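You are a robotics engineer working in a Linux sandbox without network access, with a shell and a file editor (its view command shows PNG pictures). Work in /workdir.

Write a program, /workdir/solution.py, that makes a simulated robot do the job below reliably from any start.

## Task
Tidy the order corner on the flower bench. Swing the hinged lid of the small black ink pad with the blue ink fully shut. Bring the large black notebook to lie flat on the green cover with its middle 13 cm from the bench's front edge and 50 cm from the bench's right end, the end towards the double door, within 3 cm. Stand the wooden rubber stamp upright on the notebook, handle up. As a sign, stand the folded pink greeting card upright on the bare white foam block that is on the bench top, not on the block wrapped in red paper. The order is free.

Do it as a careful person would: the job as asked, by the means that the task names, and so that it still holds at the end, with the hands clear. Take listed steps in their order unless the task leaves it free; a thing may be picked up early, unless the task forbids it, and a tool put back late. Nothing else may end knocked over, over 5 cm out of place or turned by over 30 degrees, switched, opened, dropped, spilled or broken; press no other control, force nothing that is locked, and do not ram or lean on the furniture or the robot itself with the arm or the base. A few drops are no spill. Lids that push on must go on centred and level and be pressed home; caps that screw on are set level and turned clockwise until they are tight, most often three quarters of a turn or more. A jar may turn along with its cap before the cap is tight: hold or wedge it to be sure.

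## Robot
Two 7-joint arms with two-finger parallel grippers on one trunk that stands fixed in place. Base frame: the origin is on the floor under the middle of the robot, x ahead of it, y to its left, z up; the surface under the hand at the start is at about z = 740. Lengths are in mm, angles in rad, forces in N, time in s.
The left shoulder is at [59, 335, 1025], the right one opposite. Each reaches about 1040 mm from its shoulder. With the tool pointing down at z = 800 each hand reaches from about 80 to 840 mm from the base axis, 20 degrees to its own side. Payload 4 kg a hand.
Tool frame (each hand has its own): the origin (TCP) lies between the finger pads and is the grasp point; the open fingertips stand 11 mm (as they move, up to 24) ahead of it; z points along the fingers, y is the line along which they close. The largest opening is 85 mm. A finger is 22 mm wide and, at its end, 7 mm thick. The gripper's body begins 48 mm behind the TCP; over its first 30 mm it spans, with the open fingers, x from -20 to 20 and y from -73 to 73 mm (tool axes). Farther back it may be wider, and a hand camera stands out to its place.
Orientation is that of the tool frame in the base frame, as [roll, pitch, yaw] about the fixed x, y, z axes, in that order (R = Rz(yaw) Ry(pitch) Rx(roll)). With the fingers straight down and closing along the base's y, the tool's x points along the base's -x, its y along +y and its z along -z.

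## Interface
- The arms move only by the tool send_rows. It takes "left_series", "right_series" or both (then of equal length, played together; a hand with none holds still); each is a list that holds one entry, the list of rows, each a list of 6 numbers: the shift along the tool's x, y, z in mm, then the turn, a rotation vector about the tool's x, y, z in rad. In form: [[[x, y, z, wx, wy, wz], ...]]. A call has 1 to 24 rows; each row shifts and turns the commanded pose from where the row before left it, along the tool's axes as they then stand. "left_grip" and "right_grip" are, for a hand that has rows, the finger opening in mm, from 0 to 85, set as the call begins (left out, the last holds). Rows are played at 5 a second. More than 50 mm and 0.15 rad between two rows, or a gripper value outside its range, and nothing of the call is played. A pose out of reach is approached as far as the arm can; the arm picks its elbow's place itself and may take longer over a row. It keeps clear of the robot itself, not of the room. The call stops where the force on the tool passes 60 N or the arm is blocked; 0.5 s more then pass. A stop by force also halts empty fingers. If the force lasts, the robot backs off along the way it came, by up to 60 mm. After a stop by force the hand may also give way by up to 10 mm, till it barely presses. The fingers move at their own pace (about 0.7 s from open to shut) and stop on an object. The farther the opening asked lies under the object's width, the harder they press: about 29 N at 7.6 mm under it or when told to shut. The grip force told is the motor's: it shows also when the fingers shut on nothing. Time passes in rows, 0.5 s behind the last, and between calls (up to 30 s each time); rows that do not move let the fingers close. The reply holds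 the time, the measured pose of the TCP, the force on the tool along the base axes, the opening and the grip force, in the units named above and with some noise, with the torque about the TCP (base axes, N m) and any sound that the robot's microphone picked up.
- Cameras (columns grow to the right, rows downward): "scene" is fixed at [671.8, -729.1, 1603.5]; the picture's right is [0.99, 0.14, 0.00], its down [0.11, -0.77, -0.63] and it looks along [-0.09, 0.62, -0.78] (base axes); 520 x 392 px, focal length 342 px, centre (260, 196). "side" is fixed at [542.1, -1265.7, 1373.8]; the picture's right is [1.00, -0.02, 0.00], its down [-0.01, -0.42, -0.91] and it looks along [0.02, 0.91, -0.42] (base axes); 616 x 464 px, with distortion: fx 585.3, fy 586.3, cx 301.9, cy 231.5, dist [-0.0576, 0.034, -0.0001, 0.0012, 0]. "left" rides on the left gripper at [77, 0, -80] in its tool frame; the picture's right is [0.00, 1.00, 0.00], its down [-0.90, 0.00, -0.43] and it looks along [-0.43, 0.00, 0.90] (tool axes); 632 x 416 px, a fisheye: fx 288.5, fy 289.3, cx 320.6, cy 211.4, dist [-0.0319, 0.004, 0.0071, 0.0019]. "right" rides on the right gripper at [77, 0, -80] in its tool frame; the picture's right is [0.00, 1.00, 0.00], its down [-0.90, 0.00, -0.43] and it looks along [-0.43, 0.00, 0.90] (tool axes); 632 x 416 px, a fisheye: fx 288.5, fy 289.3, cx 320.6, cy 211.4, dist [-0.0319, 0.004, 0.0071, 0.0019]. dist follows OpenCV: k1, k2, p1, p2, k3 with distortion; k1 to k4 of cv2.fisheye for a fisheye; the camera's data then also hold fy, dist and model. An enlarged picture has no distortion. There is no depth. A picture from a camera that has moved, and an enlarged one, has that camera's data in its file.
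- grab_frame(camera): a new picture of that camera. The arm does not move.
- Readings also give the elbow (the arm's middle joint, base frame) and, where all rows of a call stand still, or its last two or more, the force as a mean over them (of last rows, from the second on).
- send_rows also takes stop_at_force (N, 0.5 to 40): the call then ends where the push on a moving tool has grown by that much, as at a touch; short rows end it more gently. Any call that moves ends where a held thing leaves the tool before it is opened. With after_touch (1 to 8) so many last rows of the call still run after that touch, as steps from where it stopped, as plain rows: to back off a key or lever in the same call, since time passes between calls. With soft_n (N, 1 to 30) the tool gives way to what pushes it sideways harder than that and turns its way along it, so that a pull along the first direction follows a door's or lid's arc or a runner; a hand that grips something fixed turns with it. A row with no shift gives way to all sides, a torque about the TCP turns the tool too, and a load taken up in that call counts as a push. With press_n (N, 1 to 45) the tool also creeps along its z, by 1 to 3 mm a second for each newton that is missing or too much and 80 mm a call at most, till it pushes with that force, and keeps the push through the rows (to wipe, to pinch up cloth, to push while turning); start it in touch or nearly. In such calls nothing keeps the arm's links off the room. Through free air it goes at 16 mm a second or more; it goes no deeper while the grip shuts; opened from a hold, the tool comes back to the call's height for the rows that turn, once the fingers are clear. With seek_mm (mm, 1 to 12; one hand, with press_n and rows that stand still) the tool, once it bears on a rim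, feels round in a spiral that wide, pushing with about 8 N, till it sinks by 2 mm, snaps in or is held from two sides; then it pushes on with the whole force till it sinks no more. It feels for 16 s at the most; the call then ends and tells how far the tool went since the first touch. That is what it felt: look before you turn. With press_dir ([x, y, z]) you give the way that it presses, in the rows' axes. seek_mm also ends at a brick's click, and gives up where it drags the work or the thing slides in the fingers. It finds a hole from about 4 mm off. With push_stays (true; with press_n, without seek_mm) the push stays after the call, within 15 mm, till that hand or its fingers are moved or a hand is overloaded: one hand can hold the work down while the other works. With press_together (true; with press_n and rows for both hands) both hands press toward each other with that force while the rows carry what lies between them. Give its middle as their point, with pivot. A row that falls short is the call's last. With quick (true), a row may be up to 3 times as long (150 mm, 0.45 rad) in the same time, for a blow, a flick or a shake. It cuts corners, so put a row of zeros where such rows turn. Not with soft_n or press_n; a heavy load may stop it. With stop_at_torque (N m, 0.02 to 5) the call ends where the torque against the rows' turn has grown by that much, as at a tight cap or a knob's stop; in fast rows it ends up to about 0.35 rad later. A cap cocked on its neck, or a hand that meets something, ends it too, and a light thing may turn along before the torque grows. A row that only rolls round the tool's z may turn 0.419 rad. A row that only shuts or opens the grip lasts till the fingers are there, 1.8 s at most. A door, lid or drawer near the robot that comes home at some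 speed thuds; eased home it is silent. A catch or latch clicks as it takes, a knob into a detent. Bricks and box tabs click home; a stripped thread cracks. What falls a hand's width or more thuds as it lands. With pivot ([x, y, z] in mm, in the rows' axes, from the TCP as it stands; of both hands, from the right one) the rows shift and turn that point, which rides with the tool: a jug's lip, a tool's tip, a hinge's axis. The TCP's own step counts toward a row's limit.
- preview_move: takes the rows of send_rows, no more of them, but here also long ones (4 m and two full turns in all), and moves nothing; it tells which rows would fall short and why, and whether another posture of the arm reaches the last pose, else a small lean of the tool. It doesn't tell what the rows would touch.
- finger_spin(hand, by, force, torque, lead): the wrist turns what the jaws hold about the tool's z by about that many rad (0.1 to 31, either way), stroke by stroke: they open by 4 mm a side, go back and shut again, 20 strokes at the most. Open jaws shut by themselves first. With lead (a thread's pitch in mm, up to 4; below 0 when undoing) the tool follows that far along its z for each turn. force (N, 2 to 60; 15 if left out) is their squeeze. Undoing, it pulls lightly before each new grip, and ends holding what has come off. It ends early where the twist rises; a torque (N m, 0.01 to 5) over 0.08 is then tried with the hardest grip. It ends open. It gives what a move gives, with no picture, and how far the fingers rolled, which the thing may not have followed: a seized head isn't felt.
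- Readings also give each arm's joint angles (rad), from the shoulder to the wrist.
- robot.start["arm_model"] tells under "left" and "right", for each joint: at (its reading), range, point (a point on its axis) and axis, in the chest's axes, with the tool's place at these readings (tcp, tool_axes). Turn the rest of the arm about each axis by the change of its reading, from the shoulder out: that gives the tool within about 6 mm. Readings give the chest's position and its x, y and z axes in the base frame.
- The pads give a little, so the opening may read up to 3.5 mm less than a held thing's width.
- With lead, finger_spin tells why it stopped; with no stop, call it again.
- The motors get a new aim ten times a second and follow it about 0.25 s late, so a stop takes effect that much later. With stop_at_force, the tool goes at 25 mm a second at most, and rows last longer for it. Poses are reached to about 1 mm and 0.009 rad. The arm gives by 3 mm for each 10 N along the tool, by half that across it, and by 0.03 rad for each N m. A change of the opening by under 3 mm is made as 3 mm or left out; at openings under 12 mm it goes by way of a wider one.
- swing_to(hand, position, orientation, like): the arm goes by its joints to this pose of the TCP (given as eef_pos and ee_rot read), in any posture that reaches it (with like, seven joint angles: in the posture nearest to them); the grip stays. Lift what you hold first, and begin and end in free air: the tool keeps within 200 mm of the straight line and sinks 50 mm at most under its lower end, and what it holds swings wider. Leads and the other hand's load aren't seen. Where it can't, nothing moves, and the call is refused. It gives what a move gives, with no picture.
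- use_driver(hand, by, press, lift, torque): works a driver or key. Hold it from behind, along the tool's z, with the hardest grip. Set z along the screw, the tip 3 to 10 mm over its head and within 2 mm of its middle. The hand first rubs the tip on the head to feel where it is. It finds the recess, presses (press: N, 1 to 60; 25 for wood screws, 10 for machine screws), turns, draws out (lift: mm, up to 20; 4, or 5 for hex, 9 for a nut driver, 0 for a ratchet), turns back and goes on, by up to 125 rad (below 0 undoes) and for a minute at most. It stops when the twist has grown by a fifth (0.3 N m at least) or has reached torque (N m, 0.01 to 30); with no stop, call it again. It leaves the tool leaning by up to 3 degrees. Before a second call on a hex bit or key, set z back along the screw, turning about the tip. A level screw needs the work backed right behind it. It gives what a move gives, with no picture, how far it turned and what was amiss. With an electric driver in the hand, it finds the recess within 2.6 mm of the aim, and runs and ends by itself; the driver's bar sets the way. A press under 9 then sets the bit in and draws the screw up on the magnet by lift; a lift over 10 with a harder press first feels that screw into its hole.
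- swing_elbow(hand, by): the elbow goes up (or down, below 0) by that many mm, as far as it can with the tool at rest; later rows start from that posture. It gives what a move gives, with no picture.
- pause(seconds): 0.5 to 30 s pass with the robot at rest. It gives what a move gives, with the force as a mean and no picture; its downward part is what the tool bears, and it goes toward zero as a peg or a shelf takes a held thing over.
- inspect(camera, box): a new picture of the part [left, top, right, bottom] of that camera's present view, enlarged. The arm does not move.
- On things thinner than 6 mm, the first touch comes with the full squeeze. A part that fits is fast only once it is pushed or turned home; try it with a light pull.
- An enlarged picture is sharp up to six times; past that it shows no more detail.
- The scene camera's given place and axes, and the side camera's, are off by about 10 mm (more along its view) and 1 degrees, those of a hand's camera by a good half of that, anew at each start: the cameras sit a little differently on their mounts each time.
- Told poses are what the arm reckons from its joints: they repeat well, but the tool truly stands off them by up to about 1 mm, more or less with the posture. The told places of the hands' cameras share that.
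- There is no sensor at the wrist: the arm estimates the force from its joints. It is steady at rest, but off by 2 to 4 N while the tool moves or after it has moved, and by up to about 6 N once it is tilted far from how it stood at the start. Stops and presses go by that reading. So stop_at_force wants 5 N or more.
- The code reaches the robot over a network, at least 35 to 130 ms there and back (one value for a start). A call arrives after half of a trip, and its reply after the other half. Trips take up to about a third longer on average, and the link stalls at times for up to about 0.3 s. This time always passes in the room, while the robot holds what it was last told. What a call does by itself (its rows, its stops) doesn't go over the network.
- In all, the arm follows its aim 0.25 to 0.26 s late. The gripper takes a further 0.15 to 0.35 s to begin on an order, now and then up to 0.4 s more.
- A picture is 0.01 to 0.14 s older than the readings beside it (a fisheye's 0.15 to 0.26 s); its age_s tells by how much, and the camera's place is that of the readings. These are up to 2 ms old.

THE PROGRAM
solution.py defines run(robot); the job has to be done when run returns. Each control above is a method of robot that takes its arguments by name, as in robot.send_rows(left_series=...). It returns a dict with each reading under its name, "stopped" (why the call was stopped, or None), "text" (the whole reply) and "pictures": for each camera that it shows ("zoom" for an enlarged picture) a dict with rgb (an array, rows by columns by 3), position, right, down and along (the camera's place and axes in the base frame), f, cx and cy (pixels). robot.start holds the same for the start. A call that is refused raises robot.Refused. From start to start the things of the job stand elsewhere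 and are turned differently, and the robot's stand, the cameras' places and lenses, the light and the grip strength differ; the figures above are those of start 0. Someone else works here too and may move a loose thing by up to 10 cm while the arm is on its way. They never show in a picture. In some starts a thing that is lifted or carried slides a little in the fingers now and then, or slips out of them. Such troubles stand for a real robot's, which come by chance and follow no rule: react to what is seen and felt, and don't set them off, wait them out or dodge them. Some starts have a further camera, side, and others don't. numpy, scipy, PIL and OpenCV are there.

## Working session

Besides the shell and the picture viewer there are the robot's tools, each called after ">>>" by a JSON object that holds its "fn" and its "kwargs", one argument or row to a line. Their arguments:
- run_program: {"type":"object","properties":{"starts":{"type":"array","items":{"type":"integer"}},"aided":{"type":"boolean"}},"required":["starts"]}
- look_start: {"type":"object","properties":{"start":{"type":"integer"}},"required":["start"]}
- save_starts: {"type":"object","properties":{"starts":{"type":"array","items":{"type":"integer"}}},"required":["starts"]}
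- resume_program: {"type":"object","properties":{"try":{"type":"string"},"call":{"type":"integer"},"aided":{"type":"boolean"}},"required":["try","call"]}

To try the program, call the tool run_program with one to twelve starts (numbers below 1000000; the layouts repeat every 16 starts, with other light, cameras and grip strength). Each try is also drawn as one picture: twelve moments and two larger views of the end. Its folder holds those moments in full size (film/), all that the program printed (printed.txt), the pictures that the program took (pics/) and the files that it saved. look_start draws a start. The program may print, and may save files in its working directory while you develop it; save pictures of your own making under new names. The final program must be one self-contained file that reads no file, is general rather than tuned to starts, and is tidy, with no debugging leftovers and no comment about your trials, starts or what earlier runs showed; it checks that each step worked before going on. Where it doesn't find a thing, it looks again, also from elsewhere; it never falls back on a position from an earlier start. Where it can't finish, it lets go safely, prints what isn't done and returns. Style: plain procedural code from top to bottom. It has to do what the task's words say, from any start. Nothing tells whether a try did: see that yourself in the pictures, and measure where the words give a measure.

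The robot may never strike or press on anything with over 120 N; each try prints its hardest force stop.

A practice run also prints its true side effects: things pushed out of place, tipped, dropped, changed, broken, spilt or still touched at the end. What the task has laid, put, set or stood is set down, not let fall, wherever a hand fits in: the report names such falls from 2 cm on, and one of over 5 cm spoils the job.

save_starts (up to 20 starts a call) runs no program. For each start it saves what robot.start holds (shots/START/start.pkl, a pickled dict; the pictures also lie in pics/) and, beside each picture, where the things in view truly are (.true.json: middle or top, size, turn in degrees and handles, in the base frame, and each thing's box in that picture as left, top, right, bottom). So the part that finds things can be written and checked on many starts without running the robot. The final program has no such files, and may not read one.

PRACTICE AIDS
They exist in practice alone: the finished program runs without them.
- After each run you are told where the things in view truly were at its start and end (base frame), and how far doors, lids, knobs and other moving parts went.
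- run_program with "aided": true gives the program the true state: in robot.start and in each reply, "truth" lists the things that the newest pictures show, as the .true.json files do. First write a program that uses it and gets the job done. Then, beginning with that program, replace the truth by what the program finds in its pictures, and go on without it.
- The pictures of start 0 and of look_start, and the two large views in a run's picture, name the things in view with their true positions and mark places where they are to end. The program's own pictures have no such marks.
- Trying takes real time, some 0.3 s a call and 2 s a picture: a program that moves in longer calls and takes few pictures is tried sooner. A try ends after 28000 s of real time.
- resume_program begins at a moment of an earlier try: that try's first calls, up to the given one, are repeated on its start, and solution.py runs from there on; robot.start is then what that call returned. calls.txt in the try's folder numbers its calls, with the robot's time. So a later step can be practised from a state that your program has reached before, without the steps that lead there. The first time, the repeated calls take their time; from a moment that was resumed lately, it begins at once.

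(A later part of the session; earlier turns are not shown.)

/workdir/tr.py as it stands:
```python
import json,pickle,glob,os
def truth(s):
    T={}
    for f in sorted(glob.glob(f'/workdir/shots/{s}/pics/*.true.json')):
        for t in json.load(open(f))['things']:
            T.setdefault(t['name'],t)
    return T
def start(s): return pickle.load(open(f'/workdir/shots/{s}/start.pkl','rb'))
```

View /workdir/v/m_scene0.png

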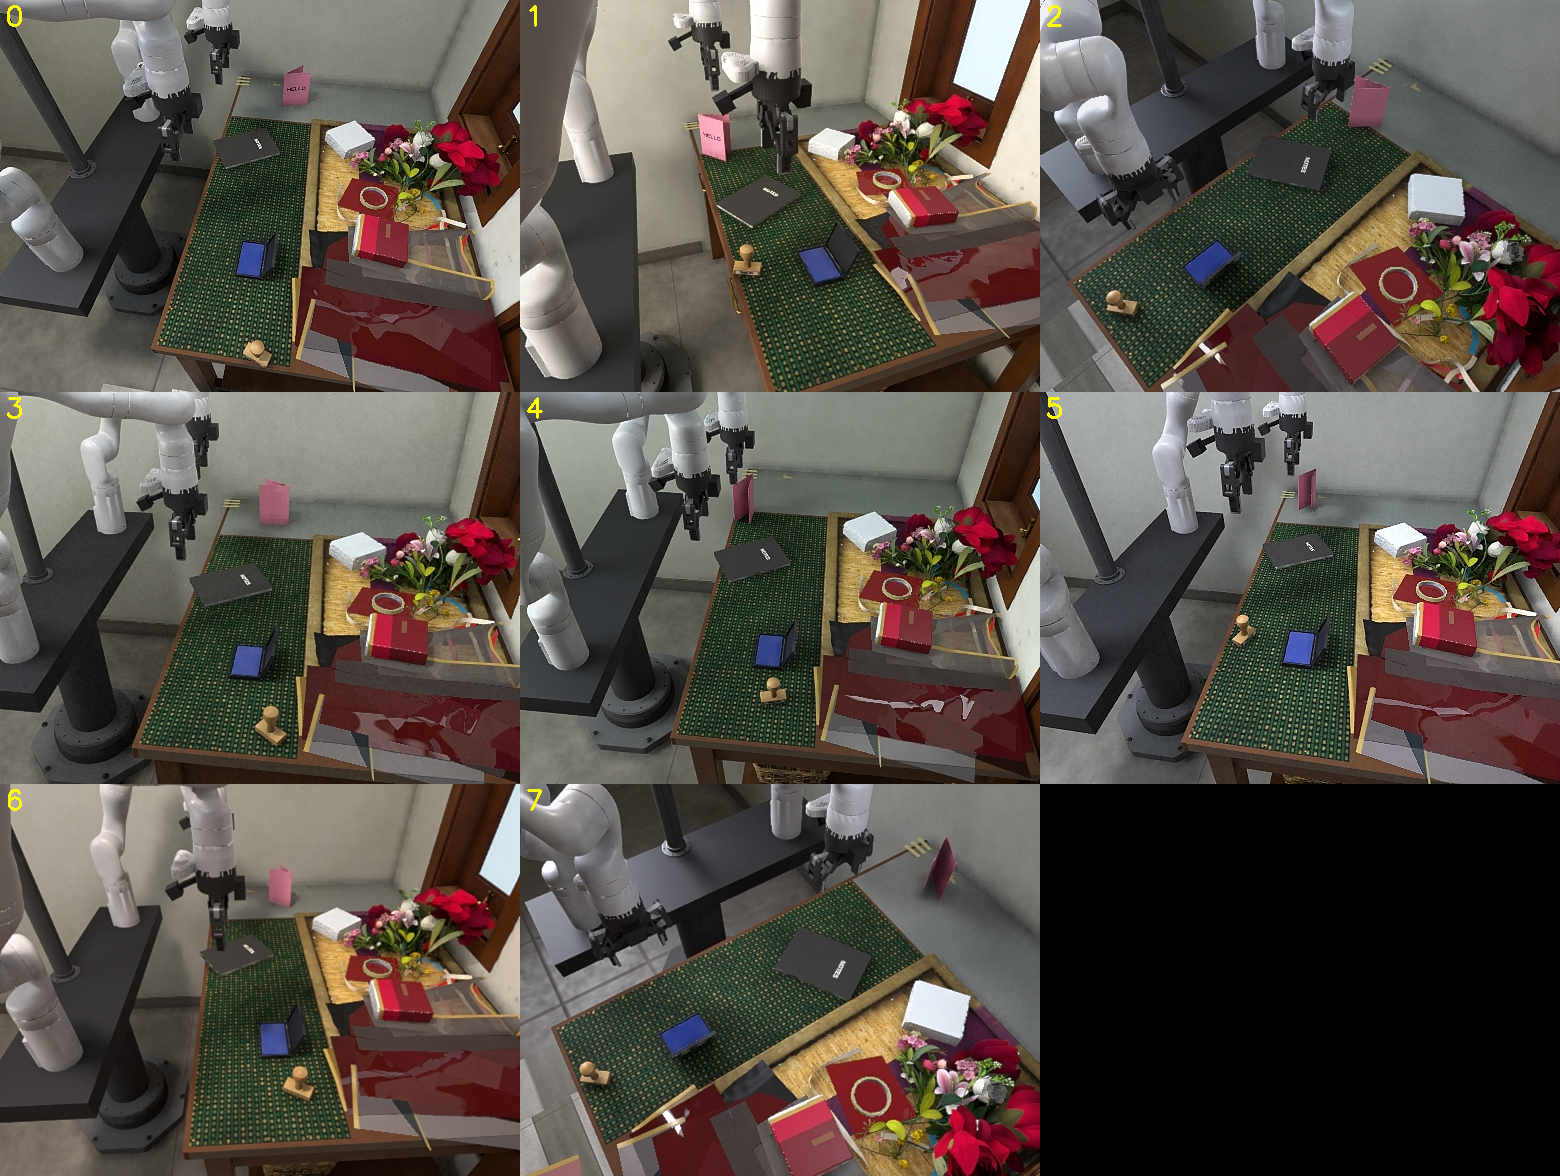

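View /workdir/v/m_scene1.png

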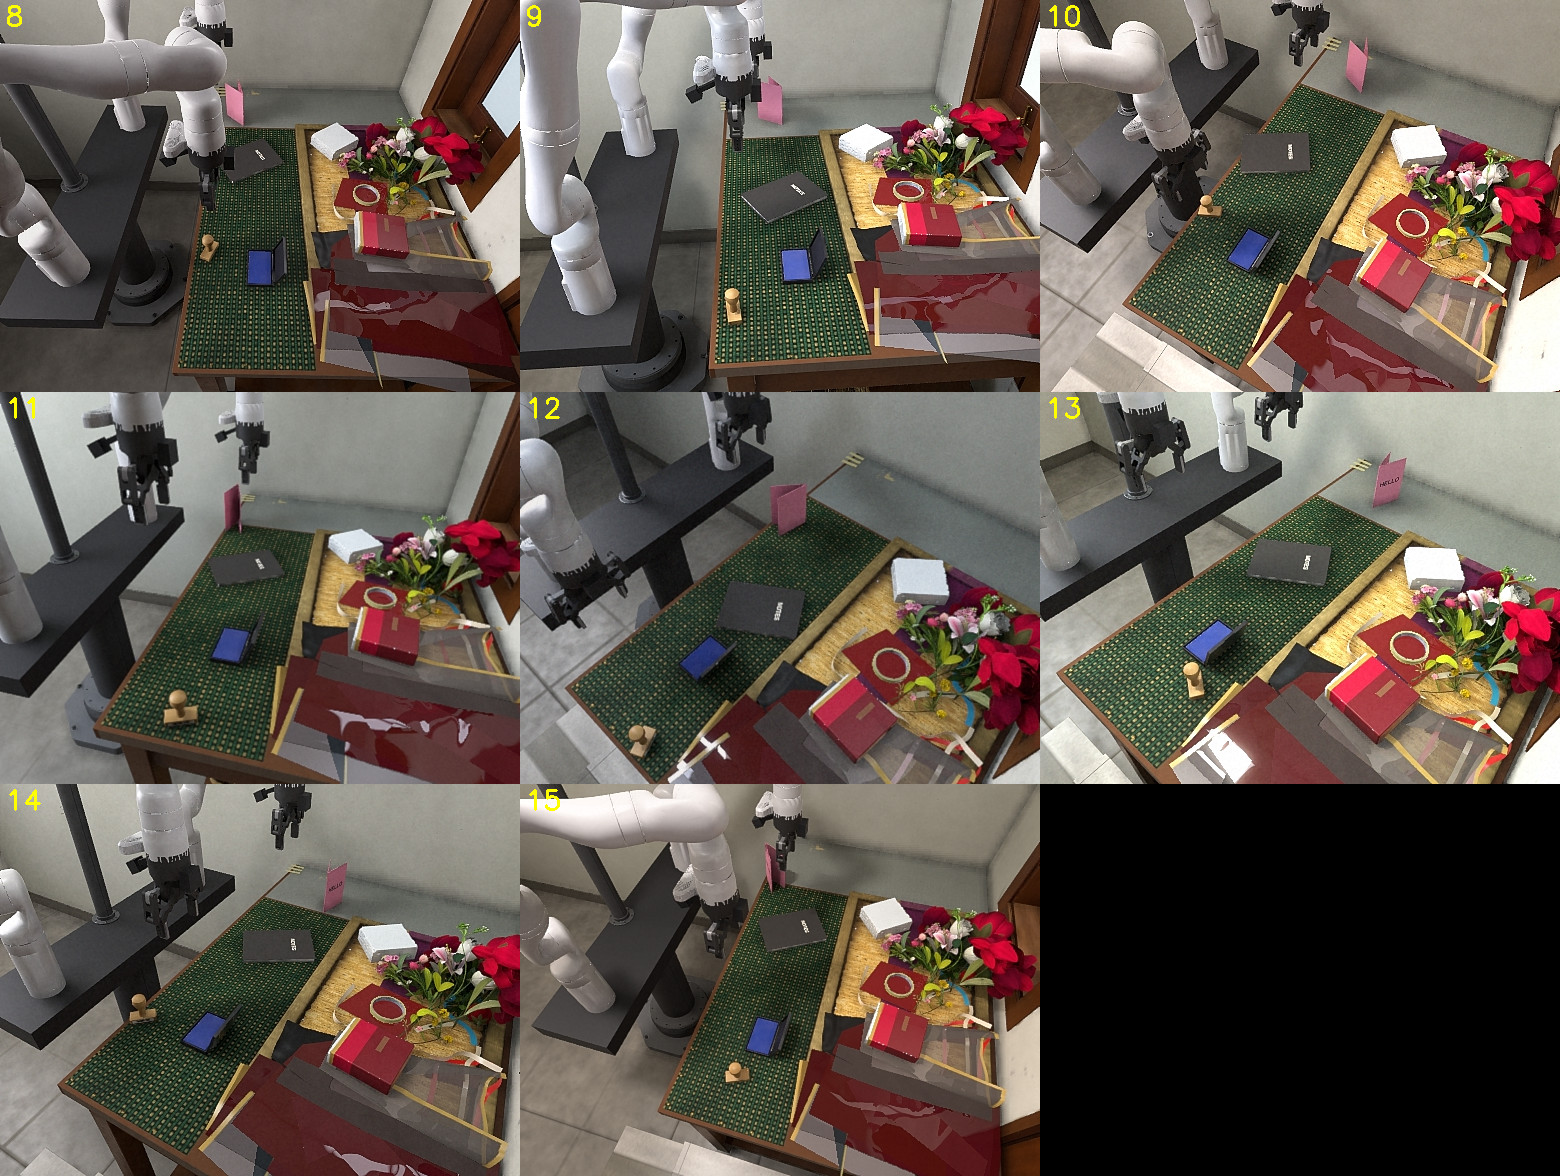

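View /workdir/v/m_left0.png

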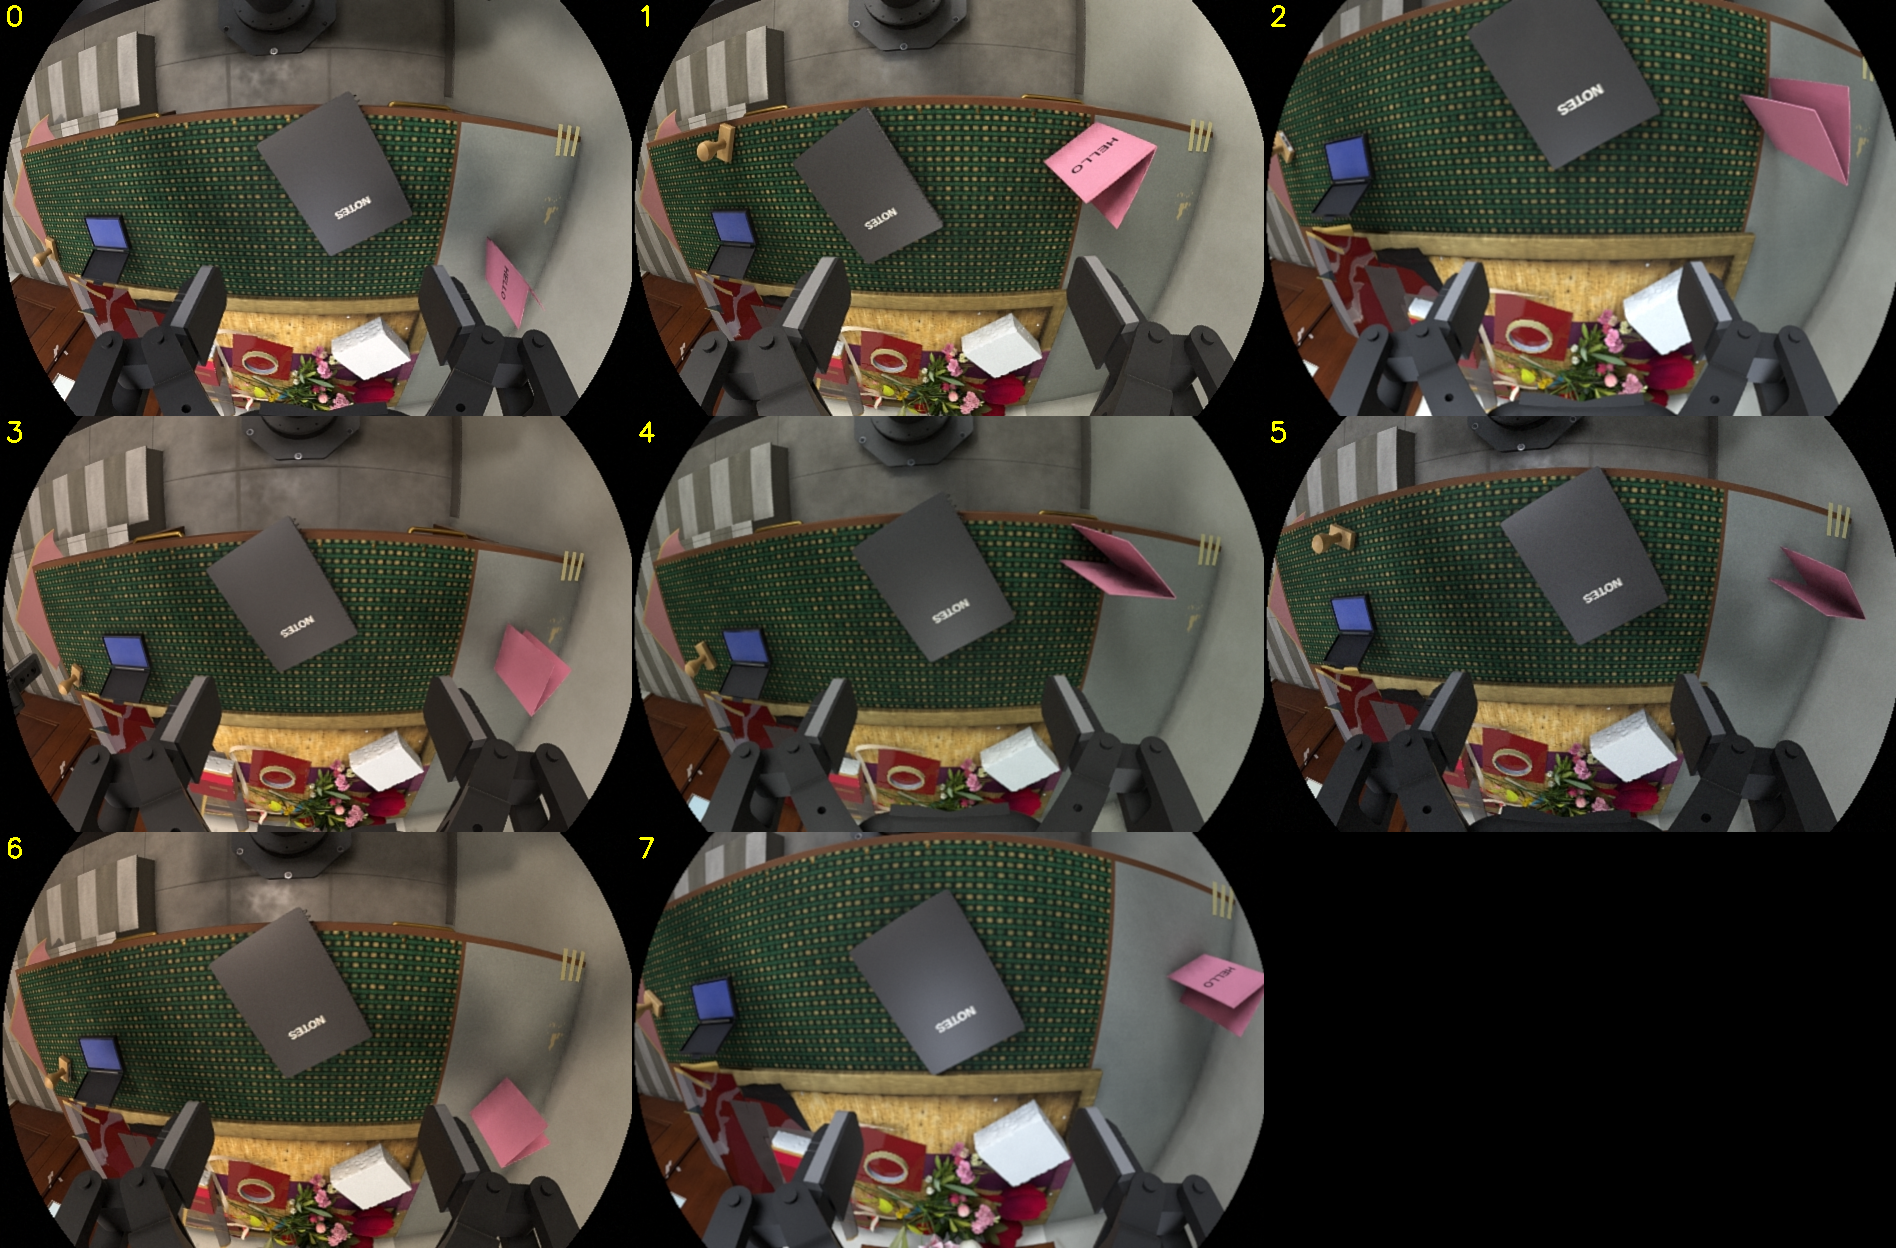

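View /workdir/v/m_right1.png

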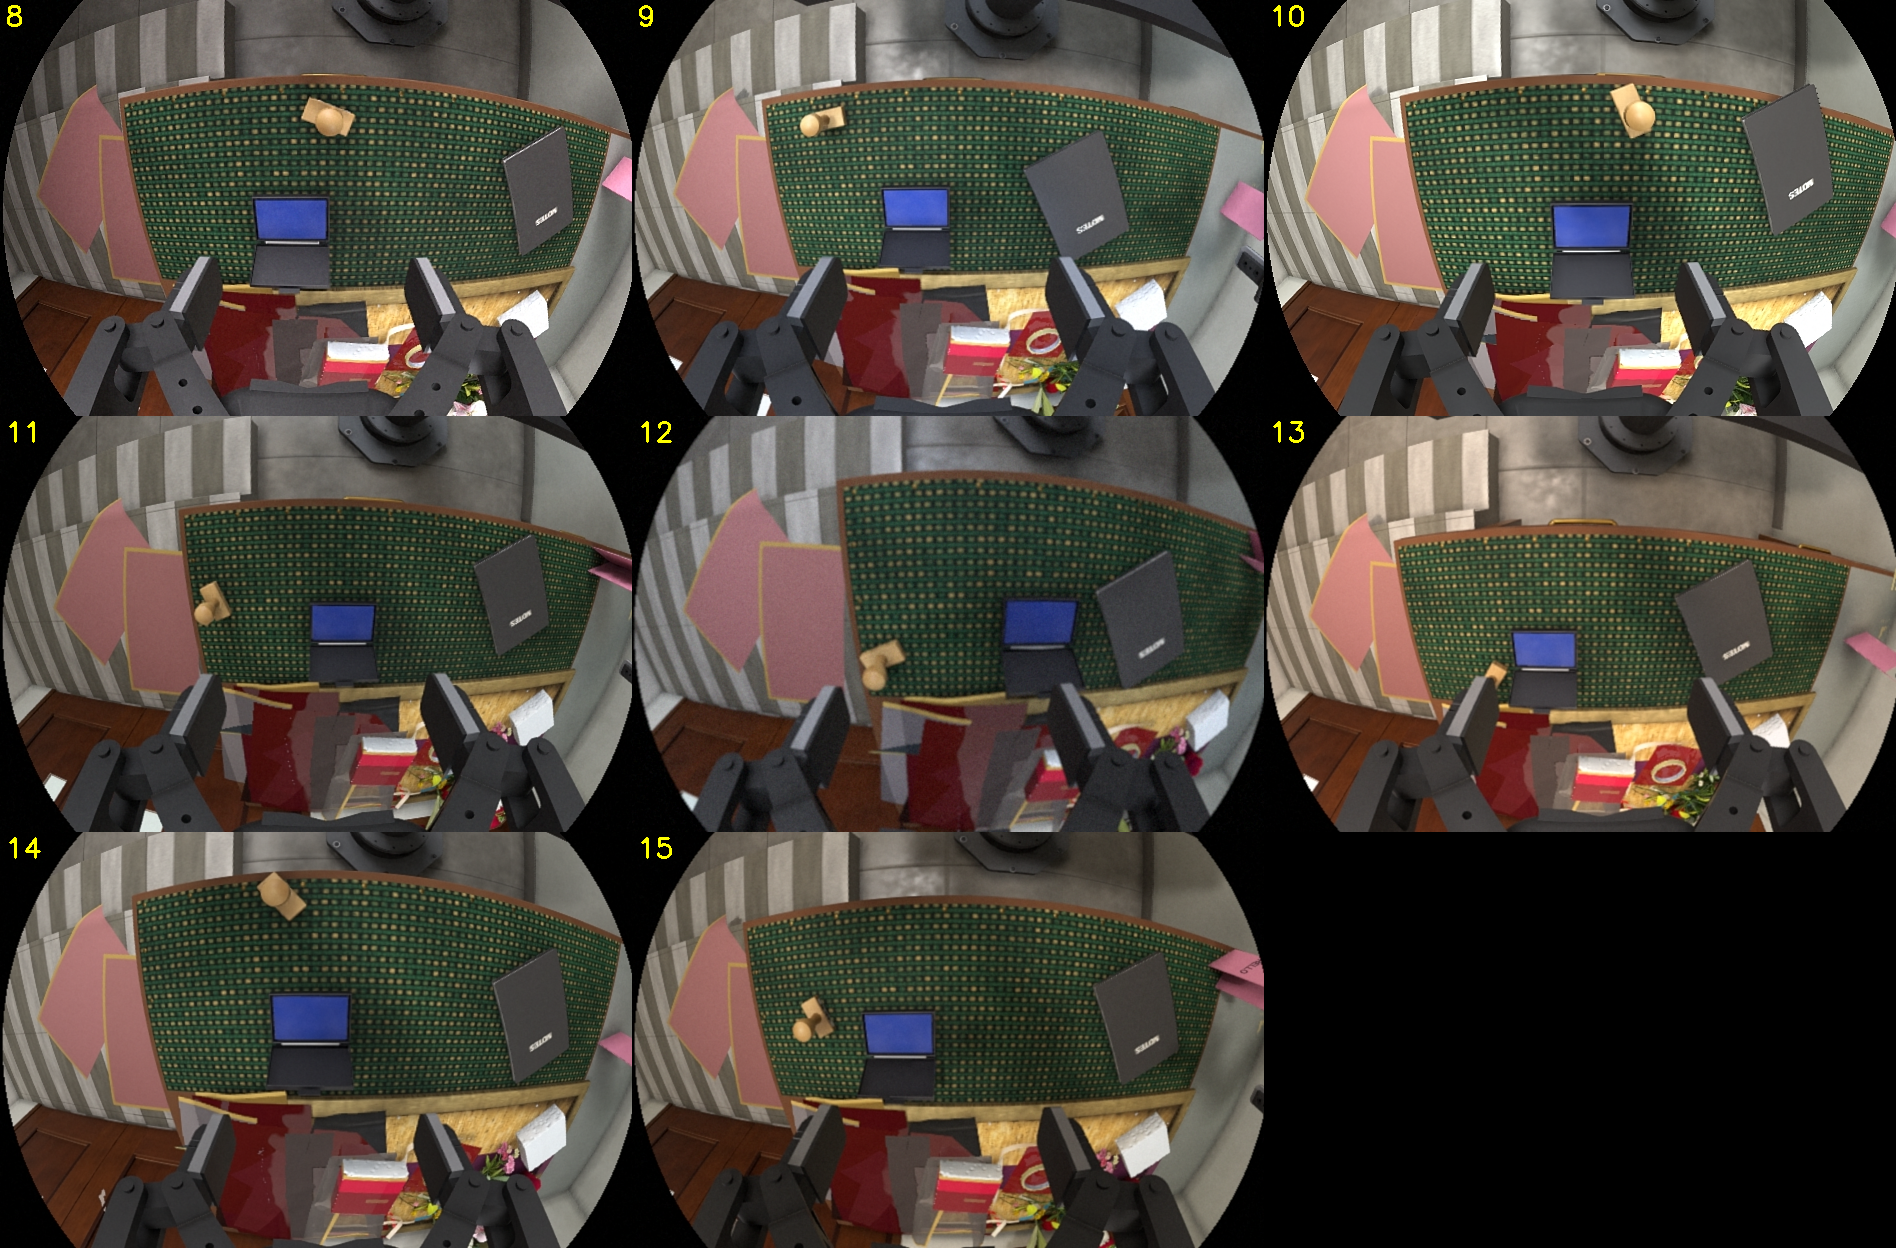

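```bash
cd /workdir; python3 -c "
from tr import *
seen={}
for s in range(16):
    T=truth(s); c=T['green bench cover']['top']
    for n,t in T.items():
        if n not in seen: 
            seen[n]=1; t=dict(t); t.pop('box',0); print(s,(c[0]-512,c[1]+74),t)
"
```

```text
0 (0.0, 0.0) {'name': 'ink pad lid', 'centre': [636.0, -260.0, 788.0], 'moves': 'turns', 'axis': [0.0, 1.0, 0.0], 'pivot': [617.0, -260.0, 754.0], 'now': 110.2, 'shut_open': [0.0, 150.0]}
0 (0.0, 0.0) {'name': 'notebook', 'centre': [485.0, 197.0, 746.0], 'size': [155.0, 210.0, 13.0], 'yaw': -60.0, 'tilt': 0, 'foot_top_z': [740.0, 753.0]}
0 (0.0, 0.0) {'name': 'green bench cover', 'top': [512.0, -74.0, 740.0], 'size': [892.0, 240.0], 'yaw': -90.0}
0 (0.0, 0.0) {'name': 'rubber stamp', 'centre': [636.0, -507.0, 779.0], 'size': [62.0, 32.0, 78.0], 'yaw': -19.0, 'tilt': 0, 'foot_top_z': [740.0, 818.0]}
0 (0.0, 0.0) {'name': 'greeting card', 'centre': [633.0, 514.0, 814.0], 'size': [105.0, 56.0, 148.0], 'yaw': 17.0, 'tilt': 0, 'foot_top_z': [740.0, 888.0], 'handles': [[641.0, 488.0, 880.0]]}
0 (0.0, 0.0) {'name': 'foam block', 'centre': [859.0, 276.0, 763.0], 'size': [120.0, 133.0, 46.0], 'yaw': -54.0, 'tilt': 0, 'foot_top_z': [740.0, 786.0]}
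0 (0.0, 0.0) {'name': 'ink pad', 'centre': [580.0, -260.0, 747.0], 'size': [72.0, 110.0, 14.0], 'yaw': 0.0, 'tilt': 0, 'foot_top_z': [740.0, 754.0]}
2 (-50.0, -50.0) {'name': 'gold wrapping sheet', 'centre': [737.0, -423.0, 747.0], 'corners': [[824.0, -498.0, 740.0], [810.0, -334.0, 740.0], [649.0, -351.0, 750.0], [665.0, -512.0, 740.0]], 'top_z': 752.0, 'own_corners': [[649.0, -351.0, 750.0], [665.0, -512.0, 740.0], [824.0, -498.0, 740.0], [810.0, -334.0, 740.0]], 'lies_open': 1.0}
2 (-50.0, -50.0) {'name': 'black paper offcut', 'centre': [757.0, -247.0, 744.0], 'corners': [[825.0, -328.0, 741.0], [819.0, -165.0, 740.0], [683.0, -190.0, 756.0], [700.0, -304.0, 751.0]], 'top_z': 756.0, 'own_corners': [[683.0, -190.0, 756.0], [700.0, -304.0, 751.0], [825.0, -328.0, 741.0], [819.0, -165.0, 740.0]], 'lies_open': 1.0}
2 (-50.0, -50.0) {'name': 'bright blossom spray', 'centre': [885.0, 120.0, 766.0], 'size': [151.0, 144.0, 87.0], 'yaw': -90.0, 'tilt': 9, 'foot_top_z': [707.0, 826.0]}
2 (-50.0, -50.0) {'name': 'short maroon offcut', 'centre': [786.0, -259.0, 742.0], 'corners': [[841.0, -334.0, 741.0], [828.0, -165.0, 740.0], [745.0, -231.0, 742.0], [730.0, -306.0, 748.0]], 'top_z': 748.0, 'own_corners': [[745.0, -231.0, 742.0], [730.0, -306.0, 748.0], [841.0, -334.0, 741.0], [828.0, -165.0, 740.0]], 'lies_open': 1.0}
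2 (-50.0, -50.0) {'name': 'small grey offcut', 'centre': [790.0, -493.0, 747.0], 'corners': [[812.0, -604.0, 741.0], [810.0, -443.0, 753.0], [767.0, -428.0, 754.0], [812.0, -604.0, 741.0]], 'top_z': 754.0, 'own_corners': [[767.0, -428.0, 754.0], [772.0, -496.0, 745.0], [812.0, -604.0, 741.0], [810.0, -443.0, 753.0]], 'lies_open': 1.0}
2 (-50.0, -50.0) {'name': 'square maroon offcut', 'centre': [856.0, -395.0, 750.0], 'corners': [[931.0, -401.0, 752.0], [847.0, -320.0, 741.0], [782.0, -374.0, 750.0], [865.0, -483.0, 751.0]], 'top_z': 756.0, 'own_corners': [[847.0, -320.0, 741.0], [782.0, -374.0, 750.0], [865.0, -483.0, 751.0], [931.0, -401.0, 752.0]], 'lies_open': 1.0}
2 (-50.0, -50.0) {'name': 'red wrapping square', 'centre': [876.0, -24.0, 740.0], 'corners': [[973.0, 33.0, 740.0], [821.0, 56.0, 740.0], [770.0, -73.0, 740.0], [942.0, -113.0, 740.0]], 'top_z': 740.0, 'own_corners': [[821.0, 56.0, 740.0], [770.0, -73.0, 740.0], [942.0, -113.0, 740.0], [973.0, 33.0, 740.0]], 'lies_open': 1.0}
2 (-50.0, -50.0) {'name': 'narrow tape roll', 'centre': [886.0, -29.0, 747.0], 'size': [87.0, 87.0, 12.0], 'yaw': -90.0, 'tilt': 0, 'foot_top_z': [741.0, 753.0]}
2 (-50.0, -50.0) {'name': 'rosebud spray', 'centre': [949.0, 52.0, 785.0], 'size': [155.0, 118.0, 100.0], 'yaw': -95.0, 'tilt': 5, 'foot_top_z': [727.0, 842.0]}
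3 (50.0, -50.0) {'name': 'tool drawer', 'centre': [625.0, -248.0, 617.0], 'handles': [[430.0, -248.0, 643.0]], 'moves': 'slides', 'axis': [-1.0, 0.0, 0.0], 'now': 0.0, 'shut_open': [0.0, 300.0]}
10 (0.0, 0.0) {'name': 'ribbon drawer', 'centre': [575.0, 345.0, 617.0], 'handles': [[380.0, 345.0, 643.0]], 'moves': 'slides', 'axis': [-1.0, 0.0, 0.0], 'now': 0.0, 'shut_open': [0.0, 300.0]}
```

```bash
cd /workdir; cat > lib0.py <<'E'
import numpy as np, cv2, pickle, time
from scipy.spatial.transform import Rotation as Rot
S={}
LOG=[]
def note(r):
    S.update({k:v for k,v in r.items() if k not in('pictures',)})
    return r
def pose(h):
    return np.array(S[h+'_eef_pos'],float), Rot.from_euler('xyz',S[h+'_ee_rot']).as_matrix()
def tool(yaw=0.,tilt=0.,roll=0.):
    return (Rot.from_euler('z',yaw,degrees=True)*Rot.from_euler('y',180-tilt,degrees=True)*Rot.from_euler('z',roll,degrees=True)).as_matrix()
def rows_to(p0,R0,p1,R1,step=40,turn=0.12):
    w=Rot.from_matrix(R0.T@R1).as_rotvec(); d=np.array(p1,float)-p0
    n=max(1,int(np.ceil(max(np.linalg.norm(d)/step,np.linalg.norm(w)/turn))))
    out=[];R=R0
    for i in range(n):
        out.append([float(v) for v in np.r_[R.T@d/n,w/n]]); R=R@Rot.from_rotvec(w/n).as_matrix()
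    return out
def move(robot,h,p,R=None,grip=None,step=40,turn=0.12,tail=0,**kw):
    p0,R0=pose(h)
    rows=rows_to(p0,R0,p,R0 if R is None else R,step,turn)+[[0.]*6]*tail
    for i in range(0,len(rows),24):
        a={h+'_series':[rows[i:i+24]]}
        if grip is not None: a[h+'_grip']=float(grip)
        r=note(robot.send_rows(**a,**kw))
        if r['stopped']: break
    p1,R1=pose(h)
    print(f"t={r['t']} {h} to",np.round(p,1),'at',p1,'dR %.3f'%(0 if R is None else np.linalg.norm(Rot.from_matrix(R.T@R1).as_rotvec())),'F',r[h+'_ft_force'],'gap',r[h+'_finger_gap'],r[h+'_grip_force'],'stop',r['stopped'],'pics',list(r.get('pictures',{})), 'q',r[h+'_joint angles'],'elb',r[h+'_elbow'])
    ex=[l for l in r['text'].split('\n') if not l.startswith(('left_','right_','t:','chest'))]
    if ex: print('   TEXT',ex)
    return r
def grip(robot,h,g,n=5):
    r=note(robot.send_rows(**{h+'_series':[[[0.]*6]*n],h+'_grip':float(g)}))
    print('grip',h,g,r[h+'_finger_gap'],r[h+'_grip_force'],r[h+'_ft_force'],r['stopped']); return r
def snap(robot,c,tag='',box=None):
    r=note(robot.grab_frame(camera=c) if box is None else robot.inspect(camera=c,box=[int(b) for b in box]))
    LOG.append((tag,r)); return r
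def thing(r,n):
    return [t for t in r['truth'] if t['name']==n][0]
def dump(name='log.pkl'):
    pickle.dump(LOG,open(name,'wb'))
E
cat > ex1.py <<'E'
def run(robot):
    note(robot.start); LOG.append(('start',robot.start))
    print(robot.start.keys()); print(type(robot.start['truth']))
    t0=time.time()
    move(robot,'right',[560,-470,930],tool(0,0)); print(time.time()-t0)
    r=snap(robot,'right','stamp'); print(r['text'],time.time()-t0)
    move(robot,'right',[540,-480,830],tool(0,35))
    snap(robot,'right','stamp')
    r=snap(robot,'right','stampz',[220,130,420,330]); print(r['text'],{k:v for k,v in r['pictures']['zoom'].items() if k!='rgb'},r['pictures']['zoom']['rgb'].shape,time.time()-t0)
    move(robot,'right',[540,-400,900],tool(0,0))
    move(robot,'right',[600,-340,860],tool(70,30))
    snap(robot,'right','pad')
    move(robot,'right',[580,-260,900],tool(0,0))
    snap(robot,'right','pad')
    snap(robot,'right','padz',[220,130,420,330])
    move(robot,'left',[620,450,1000],tool(0,0))
    snap(robot,'left','card')
    move(robot,'left',[620,400,1000],tool(60,20))
    snap(robot,'left','card')
    move(robot,'left',[820,280,950],tool(0,35))
    snap(robot,'left','foam')
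    snap(robot,'scene','foam')
    move(robot,'left',[600,300,1050],tool(30,50))
    snap(robot,'left','wall')
    dump()
E
cat lib0.py ex1.py > solution.py
```

```text
(no output)
```

>>> {"fn": "run_program", "kwargs": {
  "starts": [0],
  "aided": true
}}

```text
start 0: the program ran to its end; ended at 26 s after 20 calls; force stops 0; side effects: none; picture: runs/002_start0/film.png
truly, at the start (base frame, mm): ink pad lid middle [636.0, -260.0, 788.0], turned to 110.2 degrees (shut 0.0, open 150.0); notebook middle [485.0, 197.0, 746.0], turned -60.0 degrees; green bench cover top [512.0, -74.0, 740.0], turned -90.0 degrees; rubber stamp middle [636.0, -507.0, 779.0], turned -19.0 degrees; greeting card middle [633.0, 514.0, 814.0], turned 17.0 degrees; foam block middle [859.0, 276.0, 763.0], turned -54.0 degrees; ink pad middle [580.0, -260.0, 747.0], turned 0.0 degrees
truly, at the end (base frame, mm): ink pad lid middle [636.0, -260.0, 788.0], turned to 110.2 degrees (shut 0.0, open 150.0); notebook middle [485.0, 197.0, 746.0], turned -60.0 degrees; green bench cover top [512.0, -74.0, 740.0], turned -90.0 degrees; rubber stamp middle [636.0, -507.0, 779.0], turned -19.0 degrees; greeting card middle [633.0, 514.0, 814.0], turned 17.0 degrees; foam block middle [859.0, 276.0, 763.0], turned -54.0 degrees; ink pad middle [580.0, -260.0, 747.0], turned 0.0 degrees; gold wrapping sheet middle [787.0, -373.0, 747.0], its own corners [[699.0, -301.0, 750.0], [715.0, -462.0, 740.0], [874.0, -448.0, 740.0], [860.0, -284.0, 740.0]], 100% lying open; black paper offcut middle [807.0, -197.0, 744.0], its own corners [[733.0, -140.0, 756.0], [750.0, -255.0, 751.0], [875.0, -279.0, 741.0], [869.0, -115.0, 740.0]], 100% lying open; short maroon offcut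 middle [836.0, -209.0, 742.0], its own corners [[795.0, -181.0, 742.0], [780.0, -256.0, 748.0], [891.0, -284.0, 741.0], [878.0, -115.0, 740.0]], 100% lying open; small grey offcut middle [840.0, -443.0, 747.0], its own corners [[817.0, -378.0, 754.0], [821.0, -446.0, 745.0], [862.0, -554.0, 741.0], [860.0, -393.0, 753.0]], 100% lying open; square maroon offcut middle [906.0, -345.0, 750.0], its own corners [[897.0, -271.0, 741.0], [832.0, -324.0, 750.0], [915.0, -434.0, 751.0], [981.0, -351.0, 752.0]], 100% lying open; gold-edged maroon offcut middle [929.0, -402.0, 749.0], its own corners [[779.0, -263.0, 748.0], [755.0, -430.0, 747.0], [1094.0, -496.0, 742.0], [1087.0, -419.0, 751.0]], 100% lying open; wrapped foam block middle [941.0, -150.0, 763.0], turned -98.0 degrees; long grey sheet middle [908.0, -458.0, 744.0], its own corners [[754.0, -352.0, 753.0], [726.0, -499.0, 740.0], [1062.0, -564.0, 738.0], [1090.0, -416.0, 747.0]], 100% lying open; long gold-edged maroon sheet middle [967.0, -369.0, 746.0], its own corners [[723.0, -261.0, 752.0], [721.0, -470.0, 740.0], [1210.0, -478.0, 740.0], [1215.0, -269.0, 750.0]], 100% lying open
truly, parts that move: ink pad lid turns from 0 (shut) to 150 (open) degrees: 110.2 at the start, 110.2 to 110.2 on the way, 110.2 at the end; tool drawer slides from 0 (shut) to 300 (open) mm: 0 at the start, 0 to 0 on the way, 0 at the end; ribbon drawer slides from 0 (shut) to 300 (open) mm: 0 at the start, 0 to 0 on the way, 0 at the end
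7, 0.972, -0.354, 2.587] elb [265.0, -427.1, 1379.1]
   TEXT ["right joints allow a turn about the tool's z of: [6.283, -0.698]"]
2.82 times; it has an f, cx and cy of its own {'position': array([ 429.4, -480.6,  852. ]), 'right': array([-0.0072,  1.    , -0.0084]), 'down': array([0.4937, 0.0109, 0.8696]), 'along': array([ 0.8696,  0.0021, -0.4937]), 'f': 813.7, 'cx': 317.9, 'cy': 252.4, 'age_s': 0.202} (632, 632, 3) 12.51806926727295
t=8.1 right to [ 540 -400  900] at [ 540.3 -400.1  899.8] dR 0.008 F [0.0, -0.6, -0.3] gap 85.2 0.0 stop None pics [] q [-0.714, 0.798, -1.019, 1.566, 0.716, 1.194, 2.688] elb [279.0, -531.1, 1323.0]
   TEXT ["right joints allow a turn about the tool's z of: [6.283, -0.698]"]
t=10.8 right to [ 600 -340  860] at [ 578.1 -361.9  873.9] dR 0.482 F [2.5, -0.4, -0.5] gap 85.2 0.0 stop None pics [] q [-0.745, 1.738, -2.255, 1.665, 1.644, 1.915, 3.06] elb [355.0, -623.0, 960.1]
   TEXT ['right hand out of reach, approached as far as the arm can: row 8 (row 8: joint 7 at its end (1 is at the shoulder); short by 3.0 mm and 0.052 rad)', "right joints allow a turn about the tool's z of: [6.109, 0.0]"]
t=12.9 right to [ 580 -260  900] at [ 580.1 -260.2  900.8] dR 0.007 F [0.6, -0.2, 0.6] gap 85.2 0.0 stop None pics [] q [-0.457, 1.288, -1.712, 1.415, 1.312, 1.754, 2.14] elb [415.1, -519.0, 1148.9]
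   TEXT ["right joints allow a turn about the tool's z of: [6.283, -0.873]"]
t=16.4 left to [ 620  450 1000] at [ 619.6  448.4 1000.8] dR 0.001 F [-0.1, -0.2, 1.1] gap 85.2 0.0 stop None pics [] q [-0.524, 0.768, -0.726, 1.028, 0.482, 1.497, 3.058] elb [307.1, 481.0, 1329.9]
   TEXT ["left joints allow a turn about the tool's z of: [0.0, -6.283]"]
t=19.9 left to [ 620  400 1000] at [619.8 401.5 998.1] dR 0.006 F [0.9, -0.6, 0.5] gap 85.2 0.1 stop None pics [] q [-0.194, 0.555, -0.393, 1.368, 0.579, 1.169, 1.754] elb [274.2, 378.0, 1384.1]
   TEXT ["left joints allow a turn about the tool's z of: [1.396, -5.934]"]
t=22.4 left to [820 280 950] at [820.2 280.2 951. ] dR 0.005 F [-0.1, -0.2, 1.3] gap 85.2 0.1 stop None pics [] q [-0.209, 0.864, -0.628, 1.171, 0.838, 0.707, 2.536] elb [368.9, 402.1, 1300.9]
   TEXT ["left joints allow a turn about the tool's z of: [0.698, -6.283]"]
t=25.4 left to [ 600  300 1050] at [ 600.4  300.  1050.2] dR 0.008 F [0.2, 0.8, 1.8] gap 85.2 0.1 stop None pics [] q [0.237, 0.272, -0.215, 1.922, 1.223, 0.782, 1.344] elb [170.0, 308.9, 1429.9]
   TEXT ["left joints allow a turn about the tool's z of: [1.745, -4.538]"]
```

```bash
cd /workdir; ls runs/002_start0 runs/002_start0/pics runs/002_start0/film; head -12 runs/002_start0/printed.txt | cut -c1-400; cat runs/002_start0/calls.txt | cut -c1-200 | head -8
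cat > mont.py <<'E'
import cv2,numpy as np,sys
def mont(files,out,cols=3,w=632,h=416):
    ims=[]
    for f in files:
        im=cv2.imread(f) if isinstance(f,str) else f
        s=min(w/im.shape[1],h/im.shape[0]); im=cv2.resize(im,None,fx=s,fy=s,interpolation=cv2.INTER_AREA if s<1 else cv2.INTER_CUBIC)
        c=np.zeros((h,w,3),np.uint8); c[:im.shape[0],:im.shape[1]]=im[:h,:w]
        if isinstance(f,str): cv2.putText(c,f.split('/')[-1][:-4],(5,18),0,0.55,(0,255,255),2)
        ims.append(c)
    while len(ims)%cols: ims.append(ims[0]*0)
    cv2.imwrite(out,np.vstack([np.hstack(ims[i:i+cols]) for i in range(0,len(ims),cols)]))
if __name__=='__main__':
    mont(sys.argv[3:],sys.argv[1],int(sys.argv[2]))
E
python3 mont.py v/a.png 3 $(ls runs/002_start0/pics/*.png | grep -v 000_)
```

```text
runs/002_start0:
calls.txt
film
film.png
log.pkl
pics
printed.txt
solution.py

runs/002_start0/film:
00_0s.png
01_5s.png
02_5s.png
03_11s.png
04_11s.png
05_16s.png
06_16s.png
07_22s.png
08_22s.png
09_23s.png
10_23s.png
11_26s.png

runs/002_start0/pics:
000_left.json
000_left.png
000_right.json
000_right.png
000_scene.json
000_scene.png
000_side.json
000_side.png
002_right.json
002_right.png
005_right.json
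005_right.png
006_zoom.json
006_zoom.png
010_right.json
010_right.png
012_right.json
012_right.png
013_zoom.json
013_zoom.png
016_left.json
016_left.png
018_left.json
018_left.png
021_left.json
021_left.png
022_scene.json
022_scene.png
024_left.json
024_left.png
dict_keys(['stopped', 'text', 't', 'left_eef_pos', 'left_ee_rot', 'left_ft_force', 'left_torque', 'left_finger_gap', 'left_grip_force', 'left_joint angles', 'left_elbow', 'right_eef_pos', 'right_ee_rot', 'right_ft_force', 'right_torque', 'right_finger_gap', 'right_grip_force', 'right_joint angles', 'right_elbow', 'chest position', 'chest axes', 'truth', 'pictures', 'arm_model'])
<class 'list'>
t=2.5 right to [ 560 -470  930] at [ 561.3 -470.   930.2] dR 0.007 F [0.8, -0.2, 1.1] gap 85.2 0.0 stop None pics [] q [-0.738, 0.757, -0.866, 1.395, 0.579, 1.253, 2.971] elb [266.1, -528.0, 1334.0]
   TEXT ["right joints allow a turn about the tool's z of: [6.283, -0.349]"]
3.7152743339538574
taken 5.3338706493377686
t=5.1 right to [ 540 -480  830] at [ 539.  -480.8  830.8] dR 0.010 F [1.2, 0.6, -0.3] gap 85.2 0.1 stop None pics [] q [-0.417, 0.569, 0.065, 2.217, 0.972, -0.354, 2.587] elb [265.0, -427.1, 1379.1]
   TEXT ["right joints allow a turn about the tool's z of: [6.283, -0.698]"]
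2.82 times; it has an f, cx and cy of its own {'position': array([ 429.4, -480.6,  852. ]), 'right': array([-0.0072,  1.    , -0.0084]), 'down': array([0.4937, 0.0109, 0.8696]), 'along': array([ 0.8696,  0.0021, -0.4937]), 'f': 813.7, 'cx': 317.9, 'cy': 252.4, 'age_s': 0.202} (632, 632, 3) 12.51806926727295
t=8.1 right to [ 540 -400  900] at [ 540.3 -400.1  899.8] dR 0.008 F [0.0, -0.6, -0.3] gap 85.2 0.0 stop None pics [] q [-0.714, 0.798, -1.019, 1.566, 0.716, 1.194, 2.688] elb [279.0, -531.1, 1323.0]
   TEXT ["right joints allow a turn about the tool's z of: [6.283, -0.698]"]
t=10.8 right to [ 600 -340  860] at [ 578.1 -361.9  873.9] dR 0.482 F [2.5, -0.4, -0.5] gap 85.2 0.0 stop None pics [] q [-0.745, 1.738, -2.255, 1.665, 1.644, 1.915, 3.06] elb [355.0, -623.0, 960.1]
1 2.5 s send_rows
2 2.5 s grab_frame
3 5.1 s send_rows
4 5.2 s grab_frame
5 5.3 s inspect
6 8.1 s send_rows
7 10.8 s send_rows
8 10.9 s grab_frame
```

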